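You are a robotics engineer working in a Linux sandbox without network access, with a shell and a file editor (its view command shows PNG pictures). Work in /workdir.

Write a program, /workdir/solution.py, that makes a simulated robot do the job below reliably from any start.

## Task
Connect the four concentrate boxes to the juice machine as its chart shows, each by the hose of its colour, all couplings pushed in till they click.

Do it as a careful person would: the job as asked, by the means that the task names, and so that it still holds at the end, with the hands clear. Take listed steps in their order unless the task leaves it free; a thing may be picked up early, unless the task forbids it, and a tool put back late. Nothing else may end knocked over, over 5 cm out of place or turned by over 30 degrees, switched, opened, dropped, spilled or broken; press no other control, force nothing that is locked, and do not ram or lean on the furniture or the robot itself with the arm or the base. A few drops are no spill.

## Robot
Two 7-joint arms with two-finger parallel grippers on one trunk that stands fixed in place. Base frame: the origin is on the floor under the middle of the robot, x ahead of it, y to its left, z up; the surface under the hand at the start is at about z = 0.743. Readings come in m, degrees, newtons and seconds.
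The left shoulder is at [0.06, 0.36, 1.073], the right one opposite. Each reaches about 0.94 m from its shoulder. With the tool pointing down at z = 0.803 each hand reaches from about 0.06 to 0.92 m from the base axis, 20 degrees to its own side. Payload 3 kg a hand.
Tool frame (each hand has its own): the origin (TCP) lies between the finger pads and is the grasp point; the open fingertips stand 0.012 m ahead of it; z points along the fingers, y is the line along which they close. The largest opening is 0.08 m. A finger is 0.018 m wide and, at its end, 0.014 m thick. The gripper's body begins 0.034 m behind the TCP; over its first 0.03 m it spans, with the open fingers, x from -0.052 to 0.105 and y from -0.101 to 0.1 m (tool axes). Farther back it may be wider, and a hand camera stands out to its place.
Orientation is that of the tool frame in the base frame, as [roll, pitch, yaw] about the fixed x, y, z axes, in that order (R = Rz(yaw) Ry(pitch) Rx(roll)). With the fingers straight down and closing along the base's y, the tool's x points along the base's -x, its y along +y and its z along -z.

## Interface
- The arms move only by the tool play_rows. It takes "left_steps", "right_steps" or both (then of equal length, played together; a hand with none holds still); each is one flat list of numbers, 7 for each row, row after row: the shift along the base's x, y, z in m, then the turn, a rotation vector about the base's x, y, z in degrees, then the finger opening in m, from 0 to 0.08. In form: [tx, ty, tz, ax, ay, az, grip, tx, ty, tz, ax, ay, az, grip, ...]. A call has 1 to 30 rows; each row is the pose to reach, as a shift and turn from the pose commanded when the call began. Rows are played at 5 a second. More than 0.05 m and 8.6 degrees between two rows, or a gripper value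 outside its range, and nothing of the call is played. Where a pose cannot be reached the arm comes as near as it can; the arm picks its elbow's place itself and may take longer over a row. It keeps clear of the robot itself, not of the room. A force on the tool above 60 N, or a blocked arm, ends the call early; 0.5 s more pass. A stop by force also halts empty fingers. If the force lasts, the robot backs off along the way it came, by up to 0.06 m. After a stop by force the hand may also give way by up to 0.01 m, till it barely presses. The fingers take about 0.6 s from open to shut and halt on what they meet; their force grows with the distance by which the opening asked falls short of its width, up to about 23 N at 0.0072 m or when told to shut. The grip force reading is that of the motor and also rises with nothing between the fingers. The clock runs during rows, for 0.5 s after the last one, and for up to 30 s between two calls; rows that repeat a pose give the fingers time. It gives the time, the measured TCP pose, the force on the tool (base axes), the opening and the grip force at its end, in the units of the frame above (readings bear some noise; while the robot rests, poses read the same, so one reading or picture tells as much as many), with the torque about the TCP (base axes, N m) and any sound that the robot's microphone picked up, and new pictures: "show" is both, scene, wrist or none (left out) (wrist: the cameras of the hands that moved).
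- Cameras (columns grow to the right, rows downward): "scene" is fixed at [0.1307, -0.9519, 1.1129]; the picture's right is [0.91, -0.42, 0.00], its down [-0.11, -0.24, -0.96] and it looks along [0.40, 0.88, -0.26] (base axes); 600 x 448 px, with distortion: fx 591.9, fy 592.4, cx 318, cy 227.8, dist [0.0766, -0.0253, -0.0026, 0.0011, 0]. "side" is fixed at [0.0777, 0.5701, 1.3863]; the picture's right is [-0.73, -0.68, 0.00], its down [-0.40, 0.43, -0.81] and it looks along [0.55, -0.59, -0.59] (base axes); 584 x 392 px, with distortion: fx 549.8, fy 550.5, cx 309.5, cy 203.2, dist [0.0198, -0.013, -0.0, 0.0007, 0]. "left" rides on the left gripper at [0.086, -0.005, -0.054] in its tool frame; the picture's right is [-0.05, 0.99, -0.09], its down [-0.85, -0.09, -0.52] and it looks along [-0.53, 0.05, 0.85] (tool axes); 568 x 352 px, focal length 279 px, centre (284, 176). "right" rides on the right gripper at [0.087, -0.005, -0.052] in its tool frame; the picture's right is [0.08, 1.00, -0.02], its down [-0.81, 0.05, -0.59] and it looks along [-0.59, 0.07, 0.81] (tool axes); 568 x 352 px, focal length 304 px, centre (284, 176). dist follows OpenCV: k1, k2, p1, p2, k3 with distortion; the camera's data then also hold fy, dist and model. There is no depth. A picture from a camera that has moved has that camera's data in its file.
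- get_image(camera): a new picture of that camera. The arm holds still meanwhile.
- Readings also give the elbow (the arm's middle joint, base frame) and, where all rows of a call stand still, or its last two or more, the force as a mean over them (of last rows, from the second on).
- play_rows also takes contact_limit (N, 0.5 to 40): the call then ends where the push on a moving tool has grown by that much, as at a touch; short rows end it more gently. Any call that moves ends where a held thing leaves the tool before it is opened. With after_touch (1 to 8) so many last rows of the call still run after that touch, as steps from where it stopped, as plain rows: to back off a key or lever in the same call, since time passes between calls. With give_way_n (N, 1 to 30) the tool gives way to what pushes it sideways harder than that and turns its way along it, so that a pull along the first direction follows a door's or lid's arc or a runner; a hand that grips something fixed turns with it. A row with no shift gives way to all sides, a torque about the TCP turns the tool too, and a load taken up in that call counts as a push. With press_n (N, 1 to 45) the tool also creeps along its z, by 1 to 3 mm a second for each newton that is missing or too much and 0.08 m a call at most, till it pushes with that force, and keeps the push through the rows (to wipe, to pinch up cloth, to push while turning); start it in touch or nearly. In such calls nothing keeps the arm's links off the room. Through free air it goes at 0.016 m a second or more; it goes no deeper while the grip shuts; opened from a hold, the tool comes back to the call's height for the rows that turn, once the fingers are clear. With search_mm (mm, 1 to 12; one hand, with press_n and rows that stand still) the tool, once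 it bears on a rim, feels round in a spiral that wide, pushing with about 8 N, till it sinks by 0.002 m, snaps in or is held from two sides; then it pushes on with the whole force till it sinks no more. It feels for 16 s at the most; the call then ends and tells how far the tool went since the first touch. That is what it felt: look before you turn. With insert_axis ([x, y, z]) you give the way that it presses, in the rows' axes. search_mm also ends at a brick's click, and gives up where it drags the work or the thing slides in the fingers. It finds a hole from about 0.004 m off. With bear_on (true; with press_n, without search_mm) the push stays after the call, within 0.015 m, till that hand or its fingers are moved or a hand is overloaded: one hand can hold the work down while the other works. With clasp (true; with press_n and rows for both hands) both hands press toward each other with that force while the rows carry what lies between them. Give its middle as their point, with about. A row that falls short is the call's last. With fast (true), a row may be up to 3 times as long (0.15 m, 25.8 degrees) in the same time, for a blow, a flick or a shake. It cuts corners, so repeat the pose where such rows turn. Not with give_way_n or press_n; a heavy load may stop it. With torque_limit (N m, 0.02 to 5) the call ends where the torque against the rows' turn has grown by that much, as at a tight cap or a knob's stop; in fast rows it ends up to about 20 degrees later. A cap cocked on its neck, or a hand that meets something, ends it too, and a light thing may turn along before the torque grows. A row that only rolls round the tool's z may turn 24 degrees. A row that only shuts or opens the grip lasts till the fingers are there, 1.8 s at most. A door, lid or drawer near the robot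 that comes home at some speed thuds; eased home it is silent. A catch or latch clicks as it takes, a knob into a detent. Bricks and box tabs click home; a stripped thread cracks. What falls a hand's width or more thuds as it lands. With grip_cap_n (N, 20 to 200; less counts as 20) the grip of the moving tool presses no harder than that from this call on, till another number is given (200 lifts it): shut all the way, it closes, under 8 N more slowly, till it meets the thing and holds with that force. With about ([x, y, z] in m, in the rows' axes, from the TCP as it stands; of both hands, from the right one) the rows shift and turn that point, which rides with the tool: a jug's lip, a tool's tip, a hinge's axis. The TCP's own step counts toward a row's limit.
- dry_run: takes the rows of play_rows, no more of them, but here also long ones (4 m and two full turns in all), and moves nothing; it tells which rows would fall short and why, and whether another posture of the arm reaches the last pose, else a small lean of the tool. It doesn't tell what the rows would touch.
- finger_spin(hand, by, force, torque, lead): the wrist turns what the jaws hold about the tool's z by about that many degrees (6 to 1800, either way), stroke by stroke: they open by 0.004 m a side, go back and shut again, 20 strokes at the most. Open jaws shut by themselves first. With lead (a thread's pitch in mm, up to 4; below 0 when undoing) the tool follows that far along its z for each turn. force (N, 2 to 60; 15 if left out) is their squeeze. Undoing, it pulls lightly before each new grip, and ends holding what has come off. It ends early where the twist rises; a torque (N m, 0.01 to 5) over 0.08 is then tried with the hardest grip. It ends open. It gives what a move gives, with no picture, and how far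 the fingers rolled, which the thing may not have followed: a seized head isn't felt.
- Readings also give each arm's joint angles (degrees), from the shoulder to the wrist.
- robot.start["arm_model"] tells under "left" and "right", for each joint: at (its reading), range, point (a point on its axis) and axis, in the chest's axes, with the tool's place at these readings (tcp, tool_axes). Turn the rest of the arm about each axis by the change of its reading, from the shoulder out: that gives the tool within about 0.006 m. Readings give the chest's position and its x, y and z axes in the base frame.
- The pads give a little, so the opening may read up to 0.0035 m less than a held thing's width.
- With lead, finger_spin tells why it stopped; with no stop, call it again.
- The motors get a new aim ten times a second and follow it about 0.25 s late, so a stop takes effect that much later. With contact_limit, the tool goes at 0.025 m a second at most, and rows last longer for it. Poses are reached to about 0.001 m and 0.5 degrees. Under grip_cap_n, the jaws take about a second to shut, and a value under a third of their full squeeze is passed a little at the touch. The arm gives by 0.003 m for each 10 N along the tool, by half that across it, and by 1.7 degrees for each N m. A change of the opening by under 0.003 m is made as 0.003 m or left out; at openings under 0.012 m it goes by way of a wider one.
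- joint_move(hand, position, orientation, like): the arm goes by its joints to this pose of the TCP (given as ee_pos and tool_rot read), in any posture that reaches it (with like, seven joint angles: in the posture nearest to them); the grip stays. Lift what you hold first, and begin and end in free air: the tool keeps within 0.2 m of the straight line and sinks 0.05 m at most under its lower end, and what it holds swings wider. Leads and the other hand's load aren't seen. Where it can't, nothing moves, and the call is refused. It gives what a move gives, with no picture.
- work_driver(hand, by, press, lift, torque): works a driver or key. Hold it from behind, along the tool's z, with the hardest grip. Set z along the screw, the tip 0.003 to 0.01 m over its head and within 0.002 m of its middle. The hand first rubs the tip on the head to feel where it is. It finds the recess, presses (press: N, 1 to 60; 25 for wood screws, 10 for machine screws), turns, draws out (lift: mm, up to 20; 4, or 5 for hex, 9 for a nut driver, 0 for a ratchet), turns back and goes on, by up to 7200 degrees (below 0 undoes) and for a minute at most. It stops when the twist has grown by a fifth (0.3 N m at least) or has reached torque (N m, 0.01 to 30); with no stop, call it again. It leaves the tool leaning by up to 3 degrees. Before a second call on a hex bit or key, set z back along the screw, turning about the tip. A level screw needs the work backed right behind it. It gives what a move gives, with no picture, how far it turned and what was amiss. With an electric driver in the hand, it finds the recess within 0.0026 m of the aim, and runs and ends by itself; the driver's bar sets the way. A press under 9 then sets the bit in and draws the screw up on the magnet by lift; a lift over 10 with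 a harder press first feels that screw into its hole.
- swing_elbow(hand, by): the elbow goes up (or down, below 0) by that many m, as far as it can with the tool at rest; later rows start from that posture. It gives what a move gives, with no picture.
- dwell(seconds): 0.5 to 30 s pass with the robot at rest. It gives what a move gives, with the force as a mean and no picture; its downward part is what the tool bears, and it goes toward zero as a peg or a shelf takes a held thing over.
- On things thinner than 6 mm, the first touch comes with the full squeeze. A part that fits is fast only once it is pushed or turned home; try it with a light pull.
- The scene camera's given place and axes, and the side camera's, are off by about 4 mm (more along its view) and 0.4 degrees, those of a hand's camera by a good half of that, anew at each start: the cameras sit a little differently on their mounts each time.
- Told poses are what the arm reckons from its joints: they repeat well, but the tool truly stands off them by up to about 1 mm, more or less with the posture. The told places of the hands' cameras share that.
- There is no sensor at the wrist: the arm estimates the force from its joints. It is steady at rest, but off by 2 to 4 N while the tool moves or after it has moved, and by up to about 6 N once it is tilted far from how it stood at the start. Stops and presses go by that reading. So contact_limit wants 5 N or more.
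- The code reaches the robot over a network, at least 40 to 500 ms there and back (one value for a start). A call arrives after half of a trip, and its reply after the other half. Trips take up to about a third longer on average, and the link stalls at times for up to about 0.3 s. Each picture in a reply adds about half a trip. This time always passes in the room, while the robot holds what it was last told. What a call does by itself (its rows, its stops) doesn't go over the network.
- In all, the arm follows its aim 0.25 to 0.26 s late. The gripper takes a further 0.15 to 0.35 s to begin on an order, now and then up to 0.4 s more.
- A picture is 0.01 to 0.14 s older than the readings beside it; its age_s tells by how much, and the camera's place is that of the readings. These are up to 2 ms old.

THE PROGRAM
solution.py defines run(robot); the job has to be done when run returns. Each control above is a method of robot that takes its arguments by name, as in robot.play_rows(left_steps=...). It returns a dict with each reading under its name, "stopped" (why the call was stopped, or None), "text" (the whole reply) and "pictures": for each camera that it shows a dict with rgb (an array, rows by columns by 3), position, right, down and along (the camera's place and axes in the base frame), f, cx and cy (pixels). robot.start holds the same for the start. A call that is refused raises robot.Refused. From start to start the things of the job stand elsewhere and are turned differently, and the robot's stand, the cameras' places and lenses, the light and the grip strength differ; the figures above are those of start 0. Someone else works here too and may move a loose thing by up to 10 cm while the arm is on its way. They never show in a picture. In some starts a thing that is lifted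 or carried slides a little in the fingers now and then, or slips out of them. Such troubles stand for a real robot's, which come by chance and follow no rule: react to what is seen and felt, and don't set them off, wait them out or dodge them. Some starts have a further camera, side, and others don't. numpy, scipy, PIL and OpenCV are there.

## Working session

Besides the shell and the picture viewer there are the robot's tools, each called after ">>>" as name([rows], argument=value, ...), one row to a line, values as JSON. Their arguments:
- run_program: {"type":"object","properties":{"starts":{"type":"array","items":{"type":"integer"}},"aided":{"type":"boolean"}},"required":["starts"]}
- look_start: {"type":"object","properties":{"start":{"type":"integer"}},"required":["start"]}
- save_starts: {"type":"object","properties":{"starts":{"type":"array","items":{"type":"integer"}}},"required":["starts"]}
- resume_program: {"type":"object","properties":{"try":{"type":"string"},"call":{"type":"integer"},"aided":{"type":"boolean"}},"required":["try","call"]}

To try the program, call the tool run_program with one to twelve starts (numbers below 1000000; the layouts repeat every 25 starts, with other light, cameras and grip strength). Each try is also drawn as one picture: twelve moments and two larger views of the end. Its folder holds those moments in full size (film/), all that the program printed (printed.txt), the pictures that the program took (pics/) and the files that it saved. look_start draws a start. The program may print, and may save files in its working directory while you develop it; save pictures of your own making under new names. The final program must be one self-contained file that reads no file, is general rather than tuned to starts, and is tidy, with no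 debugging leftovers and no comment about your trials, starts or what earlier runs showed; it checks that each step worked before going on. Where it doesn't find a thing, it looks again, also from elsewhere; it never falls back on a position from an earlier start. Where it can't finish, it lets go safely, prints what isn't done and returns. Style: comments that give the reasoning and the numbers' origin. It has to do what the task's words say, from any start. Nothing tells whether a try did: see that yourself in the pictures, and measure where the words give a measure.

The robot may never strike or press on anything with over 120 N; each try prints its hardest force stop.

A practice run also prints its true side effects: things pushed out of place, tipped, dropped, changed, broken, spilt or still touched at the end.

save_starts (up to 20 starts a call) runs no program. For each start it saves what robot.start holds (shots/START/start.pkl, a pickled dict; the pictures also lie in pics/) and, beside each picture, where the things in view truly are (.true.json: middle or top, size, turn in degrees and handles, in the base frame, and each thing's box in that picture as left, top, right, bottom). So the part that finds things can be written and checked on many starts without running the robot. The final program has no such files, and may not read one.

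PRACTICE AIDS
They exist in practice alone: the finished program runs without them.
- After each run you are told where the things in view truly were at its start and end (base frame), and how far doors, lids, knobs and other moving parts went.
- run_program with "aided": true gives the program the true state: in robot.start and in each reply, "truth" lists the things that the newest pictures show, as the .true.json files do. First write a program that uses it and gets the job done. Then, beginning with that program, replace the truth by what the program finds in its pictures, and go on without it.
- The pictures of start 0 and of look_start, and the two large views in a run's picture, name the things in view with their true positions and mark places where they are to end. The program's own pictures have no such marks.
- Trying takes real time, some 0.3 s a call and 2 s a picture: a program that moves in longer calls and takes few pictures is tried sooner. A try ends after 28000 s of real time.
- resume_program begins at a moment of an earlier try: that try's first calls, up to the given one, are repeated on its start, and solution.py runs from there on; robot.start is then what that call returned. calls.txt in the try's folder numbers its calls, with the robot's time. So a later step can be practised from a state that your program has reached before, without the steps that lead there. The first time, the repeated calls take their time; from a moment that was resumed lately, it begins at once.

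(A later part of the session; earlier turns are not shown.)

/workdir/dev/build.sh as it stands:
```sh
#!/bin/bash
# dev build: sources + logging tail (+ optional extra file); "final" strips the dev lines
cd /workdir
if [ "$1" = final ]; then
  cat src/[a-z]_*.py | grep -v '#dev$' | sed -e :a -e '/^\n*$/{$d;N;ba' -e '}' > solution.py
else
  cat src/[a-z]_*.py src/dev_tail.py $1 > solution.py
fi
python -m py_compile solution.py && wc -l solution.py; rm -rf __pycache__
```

View /workdir/view/a.png

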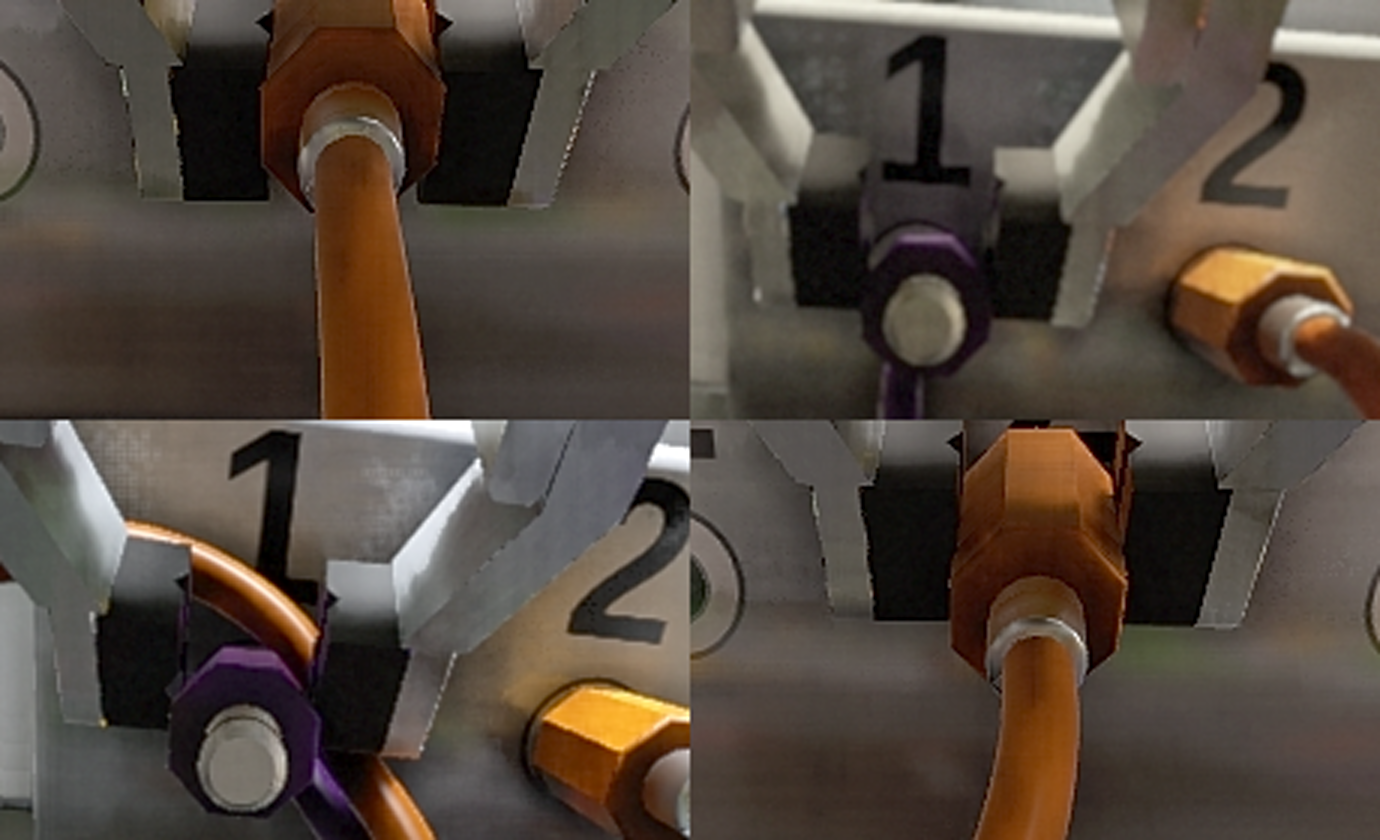

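```bash
cd /workdir && cat dev/ins.py; python dev/ins.py 069 072 073 074 078; sed -n 1,110p src/f_grip.py
```

```text
import sys,glob,re,collections
C=collections.Counter(); F=[]
for d in sorted(sum((glob.glob('runs/%s_start*'%r) for r in sys.argv[1:]),[])):
    raised=0; dep=[]; c0=0
    for l in open(d+'/log.txt'):
        m=re.match(r'\s+c(\d+) ',l)
        if m: c=int(m[1])
        if l.startswith('GRIP'): raised=0; dep=[]; c0=c; plan=float(l.split()[4])
        m=re.match(r'NOTE raised(\d+)',l)
        if m: raised=int(m[1])
        if l.startswith('NOTE regrip'): dep.append('RE')
        m=re.match(r'\s+depth \[(.*?)\]',l)
        if m: dep.append('/'.join('%.0f'%(1000*float(x)) for x in m[1].split()))
        m=re.match(r'plug (\w+)/(\w+) (\w+)',l)
        if m:
            C[m[2],'raised' if plan>.018 else 'flat',m[3]]+=1
            if m[3]=='NONE': F.append('%s c%d %s%s r%d %s'%(d[5:].replace('_start','_'),c0,m[1][0],m[2][0],raised,' '.join(dep)))
for k in sorted(C): print(k,C[k])
print('\n'.join(F))
('box', 'flat', 'CLICK') 197
('box', 'flat', 'NONE') 11
('box', 'raised', 'CLICK') 33
('box', 'raised', 'NONE') 8
('machine', 'flat', 'CLICK') 107
('machine', 'raised', 'CLICK') 129
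('machine', 'raised', 'NONE') 27
069_2034 c135 om r5 5/-5/5 7/-6/4 10/-4/4 14/-4/3 18/-4/4 23/-4/4 24/-5/2 RE
069_2040 c141 om r6 12/-2/9 14/-2/6 18/-4/8 22/-3/7 25/-4/7 RE
069_2040 c203 ym r4 17/0/5 20/0/5 24/-1/4 RE
069_2040 c262 ob r0 1/-4/-0 5/-6/-0 16/-5/-5 16/-5/-4 15/-5/-2 15/-6/-1 15/-6/-1 RE
069_2040 c448 pb r0 11/-5/-3 14/-4/-2 19/-5/-3 23/-5/-3 25/-6/-2 RE
069_2040 c497 pb r0 5/6/-6 8/7/-2 9/13/-3 13/16/0 16/17/-0 20/15/-0 21/14/-1 22/16/-0 RE
069_2040 c538 pb r0 4/5/6 6/6/1 9/12/1 12/15/3 17/14/2 20/15/1 21/15/2 RE
069_2044 c384 gb r0 7/-0/6 8/0/1 8/-2/-0 10/0/-0 11/0/-0 12/1/-0 13/1/-0 14/-0/-0 15/-1/-0 RE -5/-1/-0 -4/0/-1 -4/0/-1 -4/-0/-1
069_2044 c447 gb r5 4/0/-3 6/3/-2 6/1/-7 7/3/-3 7/3/-1 7/4/-1 7/3/-1 RE
069_2050 c143 gm r6 3/-2/7 3/-7/4 5/-2/8 8/-3/8 12/-4/6 14/-3/6 14/-3/6 15/-4/6 15/-2/5 RE
069_2050 c232 om r5 -1/5/8 -1/7/7 -1/5/13 0/5/6
069_2050 c291 om r7 
069_2050 c316 om r6 
069_2051 c253 ym r5 2/5/3 3/6/1 5/10/6 10/11/7 13/10/6 18/11/7 22/11/6 26/12/6 RE
072_2071 c285 ob r0 8/5/-2 8/7/-2 8/8/3 9/8/2
072_2071 c413 pb r0 14/-3/2 14/-3/1 14/-6/-1 16/-6/-2 18/-6/-2 19/-6/-3 20/-6/-3 22/-6/-3 23/-5/-3 RE 0/-3/-0 0/-4/-1 1/-4/-1 1/-3/-1
072_2073 c268 gb r8 
072_2080 c212 pm r4 
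072_2081 c747 gb r0 
072_2081 c772 gb r0 
072_2081 c797 gb r4 
072_2081 c818 gb r4 
072_2081 c840 gb r4 
073_2012 c247 ym r5 
073_2012 c270 gm r6 2/-0/-1 2/-0/-1 7/-0/-3 8/-1/-1 10/-1/2 13/-1/2 16/-1/3 17/-1/4 18/-1/4 RE -8/-2/1 -7/-2/1 -7/-2/0 -7/-1/0
073_2012 c323 gm r5 3/4/8 3/5/7 3/3/14 3/0/7
073_2068 c455 ob r5 
073_2081 c407 pb r8 
073_2085 c540 pb r6 4/7/7 4/8/6 4/7/13 5/7/7
074_2087 c151 ym r5 -0/-11/4 -1/-11/2 -0/-8/-1 -0/-7/-2 -0/-7/-2 -0/-6/-1 -0/-6/-0 RE
074_2090 c181 om r5 4/7/1 4/8/-0 5/7/6 5/8/6
074_2091 c262 gb r0 16/-0/-1 18/-0/-1 21/-0/-0 23/1/-2 24/1/-1 RE 2/0/-1 3/0/-1 3/1/-1 3/0/-1
074_2094 c214 om r8 
074_2097 c165 ym r6 
074_2097 c190 ym r5 
074_2097 c212 ym r4 
078_2098 c286 ym r7 
078_2098 c310 ym r6 
078_2101 c313 gm r7 
078_2102 c254 yb r0 10/1/1 10/1/0 11/2/2 13/1/-0
078_2106 c111 om r4 5/4/2 5/5/2 5/6/7 6/5/6
078_2106 c228 gm r4 -1/-3/6 -2/-4/4 1/-4/2 2/-3/2 2/-3/2 3/-3/2 6/-3/3 7/-2/3 8/-2/3 RE
078_2106 c447 ym r6 
078_2107 c163 pm r4 
078_2107 c201 pm r6 -3/-3/8 -5/-2/4 -5/-3/6 -4/-2/5 -4/-2/5 -4/-2/6 -3/-2/6 -3/-3/6 RE
078_2108 c180 pm r5 2/2/12 1/2/5 2/4/9 2/2/7 4/2/6 5/3/7 5/3/6 6/3/7 6/3/6 RE
# ------------------------------------------------------------------------------ planning grips

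# The pads have to cover half of the hexagon, or it pivots between them. Leaning as far as the table
# lets the camera, the gripper's lug then stays 4 mm short of a box when the coupling is home.
PLUG_TILT, PLUG_GRIP = 30, np.array([-0.012, 0, 0.0065])
PLUG_HEIGHT = HEX_WIDTH / 2 + PLUG_GRIP[2]
# So much higher, the fingertips ride on a hose beside the hexagon and still reach below its edges.
OVER_HOSE = 0.005
OPENING = HEX_WIDTH + 0.016  # enough for the cameras' error; any wider takes neighbours along
DRAWN_OUT = 0.46  # how far from a port its hose reaches with one easy bend


@dataclass
class Grip:
    hand: str
    pose: Pose
    opening: float  # 0 for a rake with the shut fingertips
    set_down: Pose = None  # only for a grip that moves an end to where it can be taken for plugging
    lift: float = 0.0
    part: int = None  # of the hose that is lifted, counted in 4 cm from the hexagon; -1 is the nipple
    give: tuple = (0, 0, 0)  # the shift on the way up that keeps a plugged hose from coming taut
    hoist: tuple = ()  # the poses that first fetch up a hanging end


def plug_pose(hole, depth, y=0.0, z=0.0):
    """The tool pose that holds a coupling's nipple so deep in a hole."""
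    return Pose(hole.world(PLUG_GRIP + [depth - NIPPLE_LENGTH - HEX_LENGTH / 2, y, z]), hole.heading, PLUG_TILT)


def tightness(bench, hand, at, heading, tilt):
    """From 0 to 1 as poses come within 3 cm of an obstacle or of the arm's limits; inf beyond."""
    margin = np.minimum(hand_room(at, heading, tilt, bench.obstacles()) - 0.006,
                        bench.arms.access(hand, at, heading, tilt) + bench.daring())
    return np.where(margin > 0, ramp(margin, 0.03, 0), np.inf)


def clutter(bench, colour, at, heading, half_length, half_width):
    """How many cm of hose of other colours lie in a rectangle round each place."""
    patch = grid(steps(-half_length, half_length, 0.003), steps(-half_width, half_width, 0.003), 0).reshape(-1, 3)
    points = at[:, None] * [1, 1, 0] + turned(patch, heading[:, None]) + HOSE_WIDTH * UP
    paint = ramp(paint_at(bench.views, set(COLOURS) - {colour}, points), 0.15, 0.6)
    return 100 * paint.sum(1) * 0.003 ** 2 / HOSE_WIDTH


def meets_coupling(bench, end, at, heading, tilt, opening):
    """Whether the fingers would land on another coupling, or the camera of a leaning hand, which
    rides 0.1 m behind them and 1 cm up."""
    parts = ((-HEX_LENGTH / 2, HEX_LENGTH / 2, HEX_WIDTH / 2), (0, HEX_LENGTH / 2 + NIPPLE_LENGTH, 0.004))
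    others = [rectangle(coupling.origin, coupling.heading, *part)
              for other, coupling in bench.loose.items() if other != end for part in parts] + [CABINET]
    fingers = gap(rectangle(at, heading, -0.01, 0.014, opening / 2 + 0.014), others)
    camera = gap(rectangle(at, heading, -0.115, -0.085, 0.018), others)
    return (fingers < 0) | (camera < 0) & (tilt == PLUG_TILT)


def plug_trouble(bench, end, hand, place, heading, spare, bare=0.031):
    """How awkward it is to plug couplings that lie so, with some room to spare and no other hose
    as far to either side as bare; above 1 it won't do."""
    arms, hole, side = bench.arms, bench.hole(end), bench.side(end)
    at = place + turned(PLUG_GRIP, heading) + PLUG_GRIP[2] * UP
    # Turning the coupling the other way round to its hole would put a loop into the hose.
    no_loop = np.abs(side * arms.unwound(hand, at, heading) - 90) < 180
    reached = arms.reserve(hand, hole.world([-0.02, 0, 0]), hole.heading, PLUG_TILT) > -bench.daring()
    trouble = (0.5 + 50 * spare) * tightness(bench, hand, at, heading, PLUG_TILT) + 2 * (overhang(at) > 0)
    trouble += clutter(bench, end.colour, place, heading, 0.024 + spare, bare + spare)
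    trouble += meets_coupling(bench, end, at, heading, PLUG_TILT, OPENING)
    return np.where(no_loop & reached, trouble, np.inf)


def plug_grip(bench, end):
    """The grip that takes an end straight to its hole, or None. It may be a little askew, since the
    closing fingers turn the coupling into line, or pass over a hose that lies beside it. One that
    was tried in vain isn't tried again."""
    def is_new(pose):
        return all(np.linalg.norm(old.pose.at - pose.at) > 0.008 or abs(wrap(old.pose.heading - pose.heading)) > 14
                   for old in bench.tried[end])

    hole = bench.hole(end)
    coupling = bench.loose.get(end, hole)
    midway = (coupling.origin + hole.origin) / 2
    hands = sorted(HANDS, key=lambda hand: np.linalg.norm(bench.arms.shoulder(hand) - midway))
    if end not in bench.loose:
        pose = plug_pose(hole, 0.006)
        return Grip(hands[0], pose, OPENING) if end in bench.half_in and is_new(pose) else None
    for raised, skew, hand in itertools.product((0, OVER_HOSE), (0, -10, 10, -20, 20), hands):
        pose = Pose(coupling.world(PLUG_GRIP + raised * UP), coupling.heading + skew, PLUG_TILT)
        place = Frame(pose.at, pose.heading).world([-PLUG_GRIP])
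        trouble = plug_trouble(bench, end, hand, place, np.array([pose.heading]), abs(skew) / 5000,
                               0.003 if raised else 0.031)
        if is_new(pose) and trouble < 1:
            return Grip(hand, pose, OPENING + abs(skew) / 2500)
    return None


def fingertip_drop(tilt):
    """How far the fingertips reach below the TCP."""
    return 0.012 * np.cos(np.radians(tilt)) + 0.009 * np.sin(np.radians(tilt))


def holds(bench, end, hose):
    """Ways to take hold of an end, as (cost, index of the hose's point, skew, grip): by the hexagon,
    the nipple or the hose, also askew and with the fingers less far apart."""
    index = np.array([0, 0, *range(4, min(len(hose) - 2, 35), 2)])
    seen = np.where(index, paint_at(bench.views, [end.colour], hose[None, index])[0] > 0.1, end in bench.loose)
    seen &= overhang(hose[index]) < 0.01
    along = heading_of(hose[np.maximum(index - 1, 0)] - hose[index + 1])
    places, part = hose[index] * [1, 1, 0], index // 4
    places[1], part[1] = places[0] + (HEX_LENGTH / 2 + 0.011) * direction(along[0]), -1
    lift = 0.08 + np.minimum(index, 16) / 400  # a hose that drags low sweeps the others along
    styles = ((0, OPENING), (0, 0.025), (-20, 0.042), (20, 0.042), (-40, 0.052), (40, 0.052))
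```

```bash
cd /workdir && cp -r src src_082 && dev/build.sh && timeout 200 python dev/mock.py 074_start2095 330 | tail -3
```

```text
1865 solution.py
ok, cut off
```

>>> run_program(starts=[2109,2110,2111,2112,2113,2114,2115,2116,2117,2122,2130,2131])

```text
start 2109: the program ran to its end; ended at 1111 s after 350 calls; force stops 0; side effects: none; picture: runs/082_start2109/film.png
truly, at the start (base frame, m): orange hose middle [0.56, -0.064, 0.752]; orange coupling middle [0.576, 0.22, 0.755], turned 173.0 degrees; orange coupling middle [0.522, -0.346, 0.755], turned -101.0 degrees; green hose middle [0.418, -0.022, 0.75]; green coupling middle [0.44, 0.252, 0.755], turned 174.0 degrees; green coupling middle [0.375, -0.297, 0.755], turned 173.0 degrees; purple hose middle [0.539, -0.196, 0.752]; purple coupling middle [0.541, 0.09, 0.755], turned 39.0 degrees; purple coupling middle [0.534, -0.481, 0.755], turned -175.0 degrees; yellow hose middle [0.416, -0.11, 0.753]; yellow coupling middle [0.482, 0.159, 0.755], turned -120.0 degrees; yellow coupling middle [0.463, -0.383, 0.755], turned -165.0 degrees; apple concentrate box middle [0.735, 0.124, 0.841], turned -80.0 degrees; orange concentrate box middle [0.76, 0.313, 0.841], turned -100.0 degrees; grape concentrate box middle [0.7, -0.326, 0.841], turned -109.0 degrees; pineapple concentrate box middle [0.703, -0.508, 0.841], turned -92.0 degrees
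truly, at the end (base frame, m): orange hose middle [0.596, 0.126, 0.773]; orange coupling middle [0.721, 0.326, 0.796], turned 32.0 degrees; orange coupling middle [0.688, -0.067, 0.795], turned -136.0 degrees; green hose middle [0.565, -0.02, 0.766]; green coupling middle [0.705, 0.132, 0.795], turned 19.0 degrees; green coupling middle [0.68, -0.183, 0.795], turned 147.0 degrees; purple hose middle [0.553, -0.157, 0.77]; purple coupling middle [0.694, -0.009, 0.795], turned 44.0 degrees; purple coupling middle [0.669, -0.328, 0.796], turned 48.0 degrees; yellow hose middle [0.548, -0.269, 0.773]; yellow coupling middle [0.684, -0.125, 0.795], turned -34.0 degrees; yellow coupling middle [0.652, -0.47, 0.796], turned 42.0 degrees

start 2110: the program ran to its end; ended at 2219 s after 682 calls; force stops 1, the hardest at 60 N; side effects: none; picture: runs/082_start2110/film.png
truly, at the start (base frame, m): orange hose middle [0.613, 0.094, 0.74]; orange coupling middle [0.631, 0.38, 0.744], turned 132.0 degrees; orange coupling middle [0.62, -0.192, 0.744], turned 141.0 degrees; green hose middle [0.459, -0.04, 0.741]; green coupling middle [0.422, 0.243, 0.744], turned -180.0 degrees; green coupling middle [0.512, -0.317, 0.744], turned -168.0 degrees; purple hose middle [0.558, 0.09, 0.74]; purple coupling middle [0.528, 0.365, 0.744], turned -175.0 degrees; purple coupling middle [0.534, -0.193, 0.744], turned 173.0 degrees; yellow hose middle [0.452, 0.054, 0.742]; yellow coupling middle [0.468, 0.339, 0.744], turned 98.0 degrees; yellow coupling middle [0.459, -0.229, 0.745], turned -85.0 degrees; apple concentrate box middle [0.724, 0.262, 0.83], turned -88.0 degrees; orange concentrate box middle [0.738, 0.445, 0.83], turned -98.0 degrees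; grape concentrate box middle [0.765, -0.178, 0.83], turned -71.0 degrees; pineapple concentrate box middle [0.705, -0.342, 0.83], turned -72.0 degrees
truly, at the end (base frame, m): orange hose middle [0.538, 0.218, 0.759]; orange coupling middle [0.652, 0.401, 0.785], turned -82.0 degrees; orange coupling middle [0.677, 0.077, 0.785], turned -105.0 degrees; green hose middle [0.595, 0.06, 0.776]; green coupling middle [0.666, 0.276, 0.785], turned 10.0 degrees; green coupling middle [0.686, -0.039, 0.785], turned 179.0 degrees; purple hose middle [0.563, -0.055, 0.757]; purple coupling middle [0.674, 0.135, 0.785], turned 93.0 degrees; purple coupling middle [0.687, -0.203, 0.785], turned 99.0 degrees; yellow hose middle [0.583, -0.15, 0.769]; yellow coupling middle [0.681, 0.019, 0.785], turned -87.0 degrees; yellow coupling middle [0.706, -0.345, 0.785], turned -48.0 degrees

start 2111: the program ran to its end; ended at 1140 s after 327 calls; force stops 0; side effects: none; picture: runs/082_start2111/film.png
truly, at the start (base frame, m): orange hose middle [0.648, 0.015, 0.75]; orange coupling middle [0.617, 0.297, 0.755], turned -174.0 degrees; orange coupling middle [0.702, -0.26, 0.755], turned -164.0 degrees; green hose middle [0.466, -0.144, 0.749]; green coupling middle [0.543, 0.12, 0.755], turned -30.0 degrees; green coupling middle [0.53, -0.397, 0.755], turned -135.0 degrees; purple hose middle [0.602, -0.114, 0.75]; purple coupling middle [0.614, 0.169, 0.755], turned -6.0 degrees; purple coupling middle [0.625, -0.399, 0.755], turned 35.0 degrees; yellow hose middle [0.565, 0.033, 0.75]; yellow coupling middle [0.519, 0.312, 0.755], turned -175.0 degrees; yellow coupling middle [0.6, -0.25, 0.755], turned -169.0 degrees; grape concentrate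 box middle [0.848, -0.239, 0.841], turned -90.0 degrees; pineapple concentrate box middle [0.825, -0.446, 0.841], turned -81.0 degrees; orange concentrate box middle [0.787, 0.34, 0.841], turned -95.0 degrees; apple concentrate box middle [0.804, 0.18, 0.841], turned -72.0 degrees
truly, at the end (base frame, m): orange hose middle [0.646, 0.162, 0.769]; orange coupling middle [0.769, 0.339, 0.796], turned -63.0 degrees; orange coupling middle [0.774, 0.006, 0.795], turned -156.0 degrees; green hose middle [0.633, 0.032, 0.77]; green coupling middle [0.751, 0.196, 0.796], turned -174.0 degrees; green coupling middle [0.776, -0.11, 0.795], turned -178.0 degrees; purple hose middle [0.635, -0.096, 0.768]; purple coupling middle [0.773, 0.064, 0.795], turned -35.0 degrees; purple coupling middle [0.756, -0.242, 0.796], turned 6.0 degrees; yellow hose middle [0.668, -0.251, 0.767]; yellow coupling middle [0.776, -0.052, 0.795], turned -40.0 degrees; yellow coupling middle [0.781, -0.44, 0.795], turned 108.0 degrees

start 2112: the program ran to its end; ended at 1786 s after 490 calls; force stops 0; side effects: none; picture: runs/082_start2112/film.png
truly, at the start (base frame, m): orange hose middle [0.584, 0.019, 0.742]; orange coupling middle [0.589, 0.3, 0.746], turned -178.0 degrees; orange coupling middle [0.537, -0.262, 0.746], turned 12.0 degrees; green hose middle [0.423, -0.134, 0.743]; green coupling middle [0.454, 0.14, 0.747], turned -83.0 degrees; green coupling middle [0.373, -0.408, 0.746], turned -174.0 degrees; purple hose middle [0.647, -0.15, 0.742]; purple coupling middle [0.661, 0.124, 0.746], turned -175.0 degrees; purple coupling middle [0.542, -0.412, 0.746], turned 135.0 degrees; yellow hose middle [0.484, -0.053, 0.746]; yellow coupling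 middle [0.488, 0.223, 0.746], turned -71.0 degrees; yellow coupling middle [0.601, -0.294, 0.753], turned -22.0 degrees; apple concentrate box middle [0.766, 0.183, 0.832], turned -88.0 degrees; orange concentrate box middle [0.753, 0.357, 0.832], turned -108.0 degrees; grape concentrate box middle [0.726, -0.343, 0.832], turned -92.0 degrees; pineapple concentrate box middle [0.678, -0.489, 0.832], turned -78.0 degrees
truly, at the end (base frame, m): orange hose middle [0.591, 0.173, 0.774]; orange coupling middle [0.722, 0.358, 0.787], turned -97.0 degrees; orange coupling middle [0.692, -0.021, 0.787], turned -134.0 degrees; green hose middle [0.567, 0.032, 0.761]; green coupling middle [0.708, 0.182, 0.787], turned -95.0 degrees; green coupling middle [0.683, -0.137, 0.787], turned 16.0 degrees; purple hose middle [0.567, -0.147, 0.763]; purple coupling middle [0.696, 0.037, 0.787], turned 56.0 degrees; purple coupling middle [0.665, -0.344, 0.787], turned -11.0 degrees; yellow hose middle [0.563, -0.272, 0.764]; yellow coupling middle [0.686, -0.079, 0.787], turned -2.0 degrees; yellow coupling middle [0.651, -0.479, 0.787], turned -93.0 degrees

start 2113: the program ran to its end; ended at 1142 s after 349 calls; force stops 1, the hardest at 60 N; side effects: none; picture: runs/082_start2113/film.png
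truly, at the start (base frame, m): orange hose middle [0.714, -0.037, 0.753]; orange coupling middle [0.636, 0.231, 0.757], turned -164.0 degrees; orange coupling middle [0.695, -0.315, 0.757], turned -11.0 degrees; green hose middle [0.543, -0.249, 0.754]; green coupling middle [0.508, 0.034, 0.757], turned -157.0 degrees; green coupling middle [0.578, -0.532, 0.757], turned 4.0 degrees; purple hose middle [0.642, -0.147, 0.753]; purple coupling middle [0.639, 0.12, 0.757], turned -155.0 degrees; purple coupling middle [0.599, -0.422, 0.757], turned -170.0 degrees; yellow hose middle [0.554, -0.114, 0.754]; yellow coupling middle [0.533, 0.171, 0.757], turned 7.0 degrees; yellow coupling middle [0.578, -0.399, 0.757], turned -151.0 degrees; apple concentrate box middle [0.811, 0.106, 0.843], turned -89.0 degrees; grape concentrate box middle [0.829, -0.35, 0.843], turned -120.0 degrees; pineapple concentrate box middle [0.826, -0.527, 0.843], turned -78.0 degrees
truly, at the end (base frame, m): orange hose middle [0.697, 0.112, 0.771]; orange coupling middle [0.79, 0.33, 0.798], turned 113.0 degrees; orange coupling middle [0.792, -0.099, 0.798], turned -167.0 degrees; green hose middle [0.662, -0.068, 0.771]; green coupling middle [0.79, 0.098, 0.798], turned 42.0 degrees; green coupling middle [0.793, -0.215, 0.798], turned 98.0 degrees; purple hose middle [0.669, -0.218, 0.771]; purple coupling middle [0.792, -0.041, 0.798], turned -61.0 degrees; purple coupling middle [0.794, -0.385, 0.798], turned 85.0 degrees; yellow hose middle [0.677, -0.346, 0.77]; yellow coupling middle [0.791, -0.157, 0.798], turned -76.0 degrees; yellow coupling middle [0.795, -0.526, 0.798], turned -53.0 degrees

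start 2114: the program ran to its end; ended at 1359 s after 396 calls; force stops 0; side effects: none; picture: runs/082_start2114/film.png
truly, at the start (base frame, m): orange hose middle [0.573, -0.005, 0.74]; orange coupling middle [0.522, 0.278, 0.742], turned 136.0 degrees; orange coupling middle [0.605, -0.289, 0.743], turned -95.0 degrees; green hose middle [0.424, -0.214, 0.74]; green coupling middle [0.399, 0.07, 0.742], turned 11.0 degrees; green coupling middle [0.5, -0.487, 0.742], turned -164.0 degrees; purple hose middle [0.6, -0.185, 0.738]; purple coupling middle [0.628, 0.097, 0.742], turned 171.0 degrees; purple coupling middle [0.611, -0.464, 0.742], turned -169.0 degrees; yellow hose middle [0.417, -0.029, 0.74]; yellow coupling middle [0.444, 0.253, 0.742], turned 27.0 degrees; yellow coupling middle [0.477, -0.297, 0.742], turned -153.0 degrees; apple concentrate box middle [0.722, 0.143, 0.828], turned -76.0 degrees; orange concentrate box middle [0.703, 0.389, 0.828], turned -64.0 degrees; grape concentrate box middle [0.721, -0.323, 0.828], turned -108.0 degrees; pineapple concentrate box middle [0.717, -0.486, 0.828], turned -120.0 degrees
truly, at the end (base frame, m): orange hose middle [0.567, 0.147, 0.756]; orange coupling middle [0.681, 0.344, 0.783], turned -62.0 degrees; orange coupling middle [0.671, -0.048, 0.783], turned 164.0 degrees; green hose middle [0.589, -0.051, 0.775]; green coupling middle [0.677, 0.156, 0.783], turned -72.0 degrees; green coupling middle [0.668, -0.165, 0.783], turned 160.0 degrees; purple hose middle [0.548, -0.166, 0.754]; purple coupling middle [0.672, 0.009, 0.783], turned -29.0 degrees; purple coupling middle [0.665, -0.34, 0.783], turned -4.0 degrees; yellow hose middle [0.566, -0.302, 0.765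]; yellow coupling middle [0.67, -0.107, 0.783], turned 168.0 degrees; yellow coupling middle [0.66, -0.522, 0.783], turned 90.0 degrees

start 2115: the program ran to its end; ended at 1639 s after 501 calls; force stops 0; side effects: none; picture: runs/082_start2115/film.png
truly, at the start (base frame, m): orange hose middle [0.682, -0.029, 0.756]; orange coupling middle [0.666, 0.256, 0.759], turned 169.0 degrees; orange coupling middle [0.735, -0.31, 0.759], turned 20.0 degrees; green hose middle [0.489, 0.021, 0.754]; green coupling middle [0.479, 0.302, 0.759], turned 3.0 degrees; green coupling middle [0.587, -0.24, 0.759], turned -167.0 degrees; purple hose middle [0.619, -0.121, 0.754]; purple coupling middle [0.574, 0.159, 0.759], turned 8.0 degrees; purple coupling middle [0.725, -0.384, 0.759], turned 83.0 degrees; yellow hose middle [0.678, -0.095, 0.756]; yellow coupling middle [0.751, 0.17, 0.759], turned -177.0 degrees; yellow coupling middle [0.609, -0.359, 0.759], turned -6.0 degrees; apple concentrate box middle [0.842, 0.225, 0.845], turned -69.0 degrees; orange concentrate box middle [0.832, 0.367, 0.845], turned -75.0 degrees; grape concentrate box middle [0.853, -0.245, 0.845], turned -77.0 degrees
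truly, at the end (base frame, m): orange hose middle [0.651, 0.174, 0.771]; orange coupling middle [0.755, 0.371, 0.8], turned -157.0 degrees; orange coupling middle [0.776, 0.001, 0.799], turned -172.0 degrees; green hose middle [0.649, 0.047, 0.778]; green coupling middle [0.761, 0.236, 0.8], turned -84.0 degrees; green coupling middle [0.782, -0.115, 0.799], turned -86.0 degrees; purple hose middle [0.675, -0.132, 0.78]; purple coupling middle [0.772, 0.059, 0.8], turned 84.0 degrees; purple coupling middle [0.77, -0.247, 0.799], turned 127.0 degrees; yellow hose middle [0.71, -0.282, 0.79]; yellow coupling middle [0.779, -0.057, 0.799], turned -36.0 degrees; yellow coupling middle [0.808, -0.51, 0.8], turned 60.0 degrees

start 2116: the program ran to its end; ended at 1282 s after 365 calls; force stops 0; side effects: none; picture: runs/082_start2116/film.png
truly, at the start (base frame, m): orange hose middle [0.674, -0.072, 0.753]; orange coupling middle [0.688, 0.213, 0.756], turned 167.0 degrees; orange coupling middle [0.686, -0.356, 0.756], turned -6.0 degrees; green hose middle [0.601, -0.255, 0.752]; green coupling middle [0.55, 0.026, 0.756], turned -79.0 degrees; green coupling middle [0.648, -0.538, 0.756], turned 159.0 degrees; purple hose middle [0.683, -0.179, 0.752]; purple coupling middle [0.78, 0.085, 0.756], turned 161.0 degrees; purple coupling middle [0.685, -0.449, 0.756], turned -164.0 degrees; yellow hose middle [0.564, -0.009, 0.752]; yellow coupling middle [0.673, 0.254, 0.756], turned 106.0 degrees; yellow coupling middle [0.484, -0.279, 0.756], turned 159.0 degrees; apple concentrate box middle [0.875, 0.127, 0.842], turned -146.0 degrees; orange concentrate box middle [0.808, 0.321, 0.842], turned -55.0 degrees; grape concentrate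 box middle [0.8, -0.354, 0.842], turned -117.0 degrees
truly, at the end (base frame, m): orange hose middle [0.688, 0.105, 0.773]; orange coupling middle [0.816, 0.29, 0.797], turned -96.0 degrees; orange coupling middle [0.785, -0.095, 0.797], turned -95.0 degrees; green hose middle [0.661, -0.033, 0.769]; green coupling middle [0.79, 0.123, 0.797], turned -52.0 degrees; green coupling middle [0.776, -0.21, 0.797], turned -152.0 degrees; purple hose middle [0.652, -0.196, 0.767]; purple coupling middle [0.79, -0.037, 0.797], turned -30.0 degrees; purple coupling middle [0.765, -0.365, 0.797], turned -180.0 degrees; yellow hose middle [0.652, -0.34, 0.776]; yellow coupling middle [0.78, -0.153, 0.797], turned -26.0 degrees; yellow coupling middle [0.743, -0.552, 0.797], turned 56.0 degrees

start 2117: the program ran to its end; ended at 1385 s after 409 calls; force stops 6, the hardest at 60 N; side effects: none; picture: runs/082_start2117/film.png
truly, at the start (base frame, m): orange hose middle [0.693, 0.073, 0.738]; orange coupling middle [0.683, 0.359, 0.743], turned 132.0 degrees; orange coupling middle [0.743, -0.207, 0.743], turned 157.0 degrees; green hose middle [0.61, -0.212, 0.738]; green coupling middle [0.529, 0.063, 0.743], turned 75.0 degrees; green coupling middle [0.69, -0.487, 0.743], turned 179.0 degrees; purple hose middle [0.651, -0.113, 0.741]; purple coupling middle [0.621, 0.17, 0.743], turned -175.0 degrees; purple coupling middle [0.734, -0.38, 0.743], turned 4.0 degrees; yellow hose middle [0.609, -0.05, 0.738]; yellow coupling middle [0.527, 0.225, 0.743], turned 107.0 degrees; yellow coupling middle [0.696, -0.322, 0.743], turned -175.0 degrees; apple concentrate box middle [0.798, 0.166, 0.829], turned -67.0 degrees; orange concentrate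 box middle [0.823, 0.376, 0.829], turned -83.0 degrees; grape concentrate box middle [0.861, -0.287, 0.829], turned -90.0 degrees
truly, at the end (base frame, m): orange hose middle [0.652, 0.159, 0.756]; orange coupling middle [0.74, 0.368, 0.784], turned 117.0 degrees; orange coupling middle [0.781, -0.02, 0.784], turned -151.0 degrees; green hose middle [0.658, -0.023, 0.756]; green coupling middle [0.759, 0.173, 0.784], turned -70.0 degrees; green coupling middle [0.792, -0.136, 0.783], turned -165.0 degrees; purple hose middle [0.668, -0.146, 0.757]; purple coupling middle [0.774, 0.037, 0.784], turned -11.0 degrees; purple coupling middle [0.81, -0.293, 0.784], turned 155.0 degrees; yellow hose middle [0.706, -0.298, 0.764]; yellow coupling middle [0.787, -0.078, 0.784], turned -83.0 degrees; yellow coupling middle [0.831, -0.491, 0.784], turned -81.0 degrees

start 2122: the program ran to its end; ended at 1926 s after 578 calls; force stops 0; side effects: none; picture: runs/082_start2122/film.png
truly, at the start (base frame, m): orange hose middle [0.61, -0.134, 0.747]; orange coupling middle [0.624, 0.135, 0.752], turned -156.0 degrees; orange coupling middle [0.585, -0.404, 0.752], turned -164.0 degrees; green hose middle [0.427, -0.141, 0.747]; green coupling middle [0.457, 0.131, 0.752], turned -164.0 degrees; green coupling middle [0.436, -0.403, 0.752], turned -145.0 degrees; purple hose middle [0.527, -0.17, 0.749]; purple coupling middle [0.501, 0.115, 0.752], turned -84.0 degrees; purple coupling middle [0.541, -0.456, 0.752], turned 114.0 degrees; yellow hose middle [0.515, 0.016, 0.747]; yellow coupling middle [0.56, 0.298, 0.752], turned 153.0 degrees; yellow coupling middle [0.48, -0.268, 0.752], turned 157.0 degrees; grape concentrate box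 middle [0.718, -0.288, 0.838], turned -97.0 degrees; apple concentrate box middle [0.767, 0.178, 0.838], turned -85.0 degrees; orange concentrate box middle [0.698, 0.341, 0.838], turned -117.0 degrees; pineapple concentrate box middle [0.738, -0.509, 0.838], turned -92.0 degrees
truly, at the end (base frame, m): orange hose middle [0.618, 0.076, 0.787]; orange coupling middle [0.675, 0.303, 0.793], turned -87.0 degrees; orange coupling middle [0.683, -0.022, 0.792], turned -138.0 degrees; green hose middle [0.551, 0.002, 0.767]; green coupling middle [0.676, 0.17, 0.793], turned -36.0 degrees; green coupling middle [0.687, -0.137, 0.793], turned 108.0 degrees; purple hose middle [0.564, -0.144, 0.765]; purple coupling middle [0.682, 0.037, 0.793], turned -38.0 degrees; purple coupling middle [0.692, -0.307, 0.793], turned -125.0 degrees; yellow hose middle [0.639, -0.269, 0.781]; yellow coupling middle [0.685, -0.08, 0.793], turned -88.0 degrees; yellow coupling middle [0.698, -0.509, 0.793], turned -103.0 degrees

start 2130: the program ran to its end; ended at 1270 s after 364 calls; force stops 0; side effects: none; picture: runs/082_start2130/film.png
truly, at the start (base frame, m): orange hose middle [0.645, -0.001, 0.75]; orange coupling middle [0.644, 0.285, 0.755], turned 28.0 degrees; orange coupling middle [0.682, -0.282, 0.755], turned 165.0 degrees; green hose middle [0.459, -0.097, 0.75]; green coupling middle [0.497, 0.18, 0.755], turned -167.0 degrees; green coupling middle [0.478, -0.365, 0.755], turned -157.0 degrees; purple hose middle [0.558, -0.214, 0.75]; purple coupling middle [0.548, 0.072, 0.755], turned 101.0 degrees; purple coupling middle [0.569, -0.5, 0.755], turned 153.0 degrees; yellow hose middle [0.596, -0.113, 0.75]; yellow coupling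 middle [0.569, 0.172, 0.755], turned 7.0 degrees; yellow coupling middle [0.628, -0.397, 0.755], turned -179.0 degrees; apple concentrate box middle [0.752, 0.106, 0.841], turned -97.0 degrees; grape concentrate box middle [0.78, -0.358, 0.841], turned -90.0 degrees; orange concentrate box middle [0.791, 0.267, 0.841], turned -66.0 degrees; pineapple concentrate box middle [0.741, -0.54, 0.841], turned -41.0 degrees
truly, at the end (base frame, m): orange hose middle [0.625, 0.102, 0.767]; orange coupling middle [0.745, 0.286, 0.795], turned -36.0 degrees; orange coupling middle [0.733, -0.087, 0.795], turned -168.0 degrees; green hose middle [0.599, -0.045, 0.769]; green coupling middle [0.72, 0.12, 0.796], turned -137.0 degrees; green coupling middle [0.73, -0.204, 0.795], turned 151.0 degrees; purple hose middle [0.626, -0.217, 0.773]; purple coupling middle [0.734, -0.03, 0.796], turned 86.0 degrees; purple coupling middle [0.727, -0.36, 0.796], turned 88.0 degrees; yellow hose middle [0.629, -0.349, 0.767]; yellow coupling middle [0.732, -0.146, 0.795], turned 42.0 degrees; yellow coupling middle [0.72, -0.568, 0.795], turned -179.0 degrees

start 2131: the program ran to its end; ended at 1280 s after 370 calls; force stops 1, the hardest at 60 N; side effects: none; picture: runs/082_start2131/film.png
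truly, at the start (base frame, m): orange hose middle [0.613, -0.057, 0.749]; orange coupling middle [0.613, 0.229, 0.753], turned 173.0 degrees; orange coupling middle [0.613, -0.343, 0.753], turned 141.0 degrees; green hose middle [0.484, -0.097, 0.751]; green coupling middle [0.419, 0.171, 0.753], turned -11.0 degrees; green coupling middle [0.481, -0.381, 0.753], turned 147.0 degrees; purple hose middle [0.626, -0.134, 0.751]; purple coupling middle [0.69, 0.144, 0.753], turned 162.0 degrees; purple coupling middle [0.581, -0.415, 0.753], turned 7.0 degrees; yellow hose middle [0.496, 0.003, 0.75]; yellow coupling middle [0.508, 0.283, 0.753], turned 36.0 degrees; yellow coupling middle [0.53, -0.267, 0.754], turned -66.0 degrees; grape concentrate box middle [0.746, -0.248, 0.839], turned -99.0 degrees; pineapple concentrate box middle [0.783, -0.461, 0.839], turned -122.0 degrees; apple concentrate box middle [0.746, 0.27, 0.839], turned -64.0 degrees; orange concentrate box middle [0.753, 0.471, 0.839], turned -29.0 degrees
truly, at the end (base frame, m): orange hose middle [0.603, 0.217, 0.766]; orange coupling middle [0.711, 0.419, 0.794], turned -27.0 degrees; orange coupling middle [0.712, 0.026, 0.794], turned -122.0 degrees; green hose middle [0.604, 0.098, 0.774]; green coupling middle [0.712, 0.3, 0.795], turned 164.0 degrees; green coupling middle [0.711, -0.09, 0.794], turned -135.0 degrees; purple hose middle [0.586, -0.09, 0.766]; purple coupling middle [0.711, 0.084, 0.794], turned 29.0 degrees; purple coupling middle [0.71, -0.257, 0.794], turned 134.0 degrees; yellow hose middle [0.596, -0.224, 0.772]; yellow coupling middle [0.712, -0.032, 0.794], turned 68.0 degrees; yellow coupling middle [0.709, -0.415, 0.795], turned 14.0 degrees
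```

```bash
cd /workdir; dev/sum.sh 082 | sed -E 's/ real [0-9:]*//g; s/( -)+ / /g'; python dev/ins.py 082; cat runs/082_*/printed.txt | grep -E "Not done|Stopped"; for d in runs/082_*; do echo $d snaps $(grep -c "snap" $d/log.txt) pops $(grep -c "heard: pop" $d/log.txt) deepen $(grep -c "^deepen" $d/log.txt); done
```

```text
== runs/082_start2109  untwist 2 reach 1
Pg Pp Po Py | c51 gm L + | c75 gb R + | c101 pm Lfree | c119 om L raised5 + | c151 pb Rfree | c168 ob L + | c194 pm L + unseen {orange/box} Po | c242 yb Rfree | c260 ym R + | c285 yb R elbow reach296! + | c313 pb R +
== runs/082_start2110  untwist 6 reach 3
Po Pp Pg Py Py | c59 ob Lrake | c75 om Lrake | c91 om Lrake | c106 om Rfree | c123 ob Lrake | c139 om R + | c164 ob L + | c192 pb Rfree | c209 pm Lfree | c226 pm Lfree | c243 pm R + | c271 gb Rfree | c288 yb Rfree | c305 gb Lfree | c323 gm L + | c349 gb L raised5 elbow reach366! OVER373! + | c385 yb Rfree | c402 ym L + unseen {green/box} Pg Pg | c463 yb R elbow reach474! regrip NONE! Py half {yellow/box} | c528 yb R + | c551 pb Rfree | c568 pb Rrake | c584 pb R TAKE! Py | c615 pb Rfree | c632 pb L reach650! regrip +
== runs/082_start2111  untwist 4 reach 0
Po Py Pg Pp | c51 ob Lfree | c68 om R + | c92 ob L + | c119 pm R + | c148 yb Rfree | c165 ym R + | c195 gb Lfree | c212 gm R + | c236 gb L + | c263 yb R + | c289 pb R +
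== runs/082_start2112  untwist 5 reach 2
Pg Py Po Pp | c50 pm Lrake | c66 pm Lfree | c83 yb Rfree | c100 pm R + | c127 ob Lfree | c144 om L + | c174 ym R + | c205 gb Lrake | c221 gb Lfree | c239 gb Lfree | c258 gm Lfree | c275 gm L + | c299 ob Rfree hooked | c324 gb L + | c354 yb Lfree | c377 ob Lfree | c398 ob L + | c427 yb R elbow reach438! + | c455 pb R elbow reach466! +
== runs/082_start2113  untwist 6 reach 0
Pg Pp OVER14! Po Py Po | c73 ob Lfree | c90 om Rrake | c106 om R + | c128 pm R + | c157 yb Rfree | c174 gb Lfree | c191 ym R + | c218 yb R + | c242 gm R + | c270 ob L + | c294 gb R + | c319 pb R +
== runs/082_start2114  untwist 4 reach 2
Po Py Pg Pp Po | c65 pm Lrake | c81 pm Rrake | c97 pm L + | c129 ob Lfree | c146 om R + | c177 gb Lfree | c194 ob L + | c221 gm L + | c246 yb Rfree slip254! | c262 gb L + | c293 ym R elbow reach302! + | c318 yb R elbow reach329! + | c347 pb Rrake | c363 pb R +
== runs/082_start2115  untwist 3 reach 0
Po Py Pg Pp Pp | c59 yb Rfree | c76 ob Lrake | c92 ob Lfree | c109 ym Lrake | c125 pm R + | c153 ym Rfree | c171 pb Rfree | c188 pb Rfree | c205 ym R + | c230 pb R + | c260 om L raised4 + | c290 gm R TAKE! | c314 gm R regrip NONE! | c358 yb R + | c385 ob L + | c412 gb Lfree | c429 gm Lfree | c446 gm R + | c469 gb L +
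== runs/082_start2116  untwist 5 reach 0
Po Py Po Pp Pg Pg | c86 pm Rrake | c102 pm L + | c130 pb R + | c155 ob Lfree | c172 gb Lfree | c189 om L + | c213 ob L + | c239 yb Rfree | c256 gm R + | c281 gb L + | c308 ym R + | c332 yb R +
== runs/082_start2117  untwist 1 reach 0
Pg Pp Py OVER32! OVER33! OVER34! OVER35! Py OVER43! | c56 ob Lrake | c72 om Rrake | c88 om Rrake | c104 om R + | c129 ob Lfree | c146 pm R + | c176 yb Rfree | c192 gb Lfree | c210 pb Rfree | c227 pb R OVER243! + | c254 gm R + | c279 gb L regrip + | c320 ym R + | c346 ob L + | c375 yb R +
== runs/082_start2122  untwist 4 reach 3
Po Py Pp | c50 ob Lrake | c66 ob Lrake | c82 ob Lrake | c98 om R + | c122 ob Lrake | c138 ob L + | c166 yb Rfree | c183 pm Rfree | c200 pm L + | c225 ym L elbow regrip NONE! | c271 ym Lfree | c290 yb Rfree | c308 ym Lfree | c325 ym R elbow reach333! regrip NONE! | c366 ym Lrake | c382 gb Lfree | c399 gm R elbow reach413! + | c431 gb L elbow + | c459 ym L NONE! slip483! | c490 ym R + | c516 yb R elbow reach527! + | c545 pb R +
== runs/082_start2130  untwist 4 reach 3
Po Py reach27! bend [-11.1, 67.3, -8.0, 26.0, -0.1, 85.7, 79.1] reach29! bend [-10.7, 59.2, -8.6, 25.8, 0.0, 93.5, 78.2] Pg Py Pp | c71 ob Lrake | c87 om Rrake | c103 yb Rfree | c119 om R + | c144 ob L + | c172 pm Rfree | c190 pm L + | c215 ym R + | c245 gm R + | c276 gb R elbow reach287! + | c305 yb R + | c331 pb R +
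== runs/082_start2131  untwist 2 reach 0
Po Pp Po Py OVER48! Pg Py | c81 pm Lrake | c97 ob Lfree | c114 gb Lfree | c131 pm R + | c158 om L + | c180 pb R + | c204 gm L raised5 + | c236 ob L + | c261 yb Rfree | c278 ym R + | c306 gb L + | c336 yb R +
('box', 'flat', 'CLICK') 41
('box', 'flat', 'NONE') 1
('box', 'raised', 'CLICK') 7
('machine', 'flat', 'CLICK') 26
('machine', 'flat', 'NONE') 2
('machine', 'raised', 'CLICK') 22
('machine', 'raised', 'NONE') 2
082_2110 c467 yb r0 14/-3/-1 16/-5/-2 17/-4/-1 18/-3/-1 20/-3/-1 22/-3/-2 24/-2/-2 25/0/-2 RE 1/-2/-1 2/-3/-1 2/-3/-1 2/-3/-1
082_2115 c316 gm r0 23/-0/0 23/1/1 23/1/2 22/1/2 22/1/2 RE
082_2122 c227 ym r0 4/-4/0 4/-4/-0 5/-4/-1 6/-4/-0 6/-3/-0 7/-3/-0 7/-3/-0 RE
082_2122 c327 ym r0 16/-0/-4 17/-0/-3 17/-0/-3 17/-0/-3 17/-1/-3 RE
082_2122 c461 ym r0 2/3/6 2/1/2 2/-1/8 2/-4/2
runs/082_start2109 snaps 8 pops 0 deepen 3
runs/082_start2110 snaps 8 pops 0 deepen 2
runs/082_start2111 snaps 8 pops 0 deepen 3
runs/082_start2112 snaps 8 pops 0 deepen 2
runs/082_start2113 snaps 8 pops 0 deepen 3
runs/082_start2114 snaps 8 pops 0 deepen 3
runs/082_start2115 snaps 8 pops 0 deepen 5
runs/082_start2116 snaps 8 pops 0 deepen 1
runs/082_start2117 snaps 8 pops 0 deepen 1
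runs/082_start2122 snaps 8 pops 0 deepen 2
runs/082_start2130 snaps 8 pops 0 deepen 2
runs/082_start2131 snaps 8 pops 0 deepen 4
```

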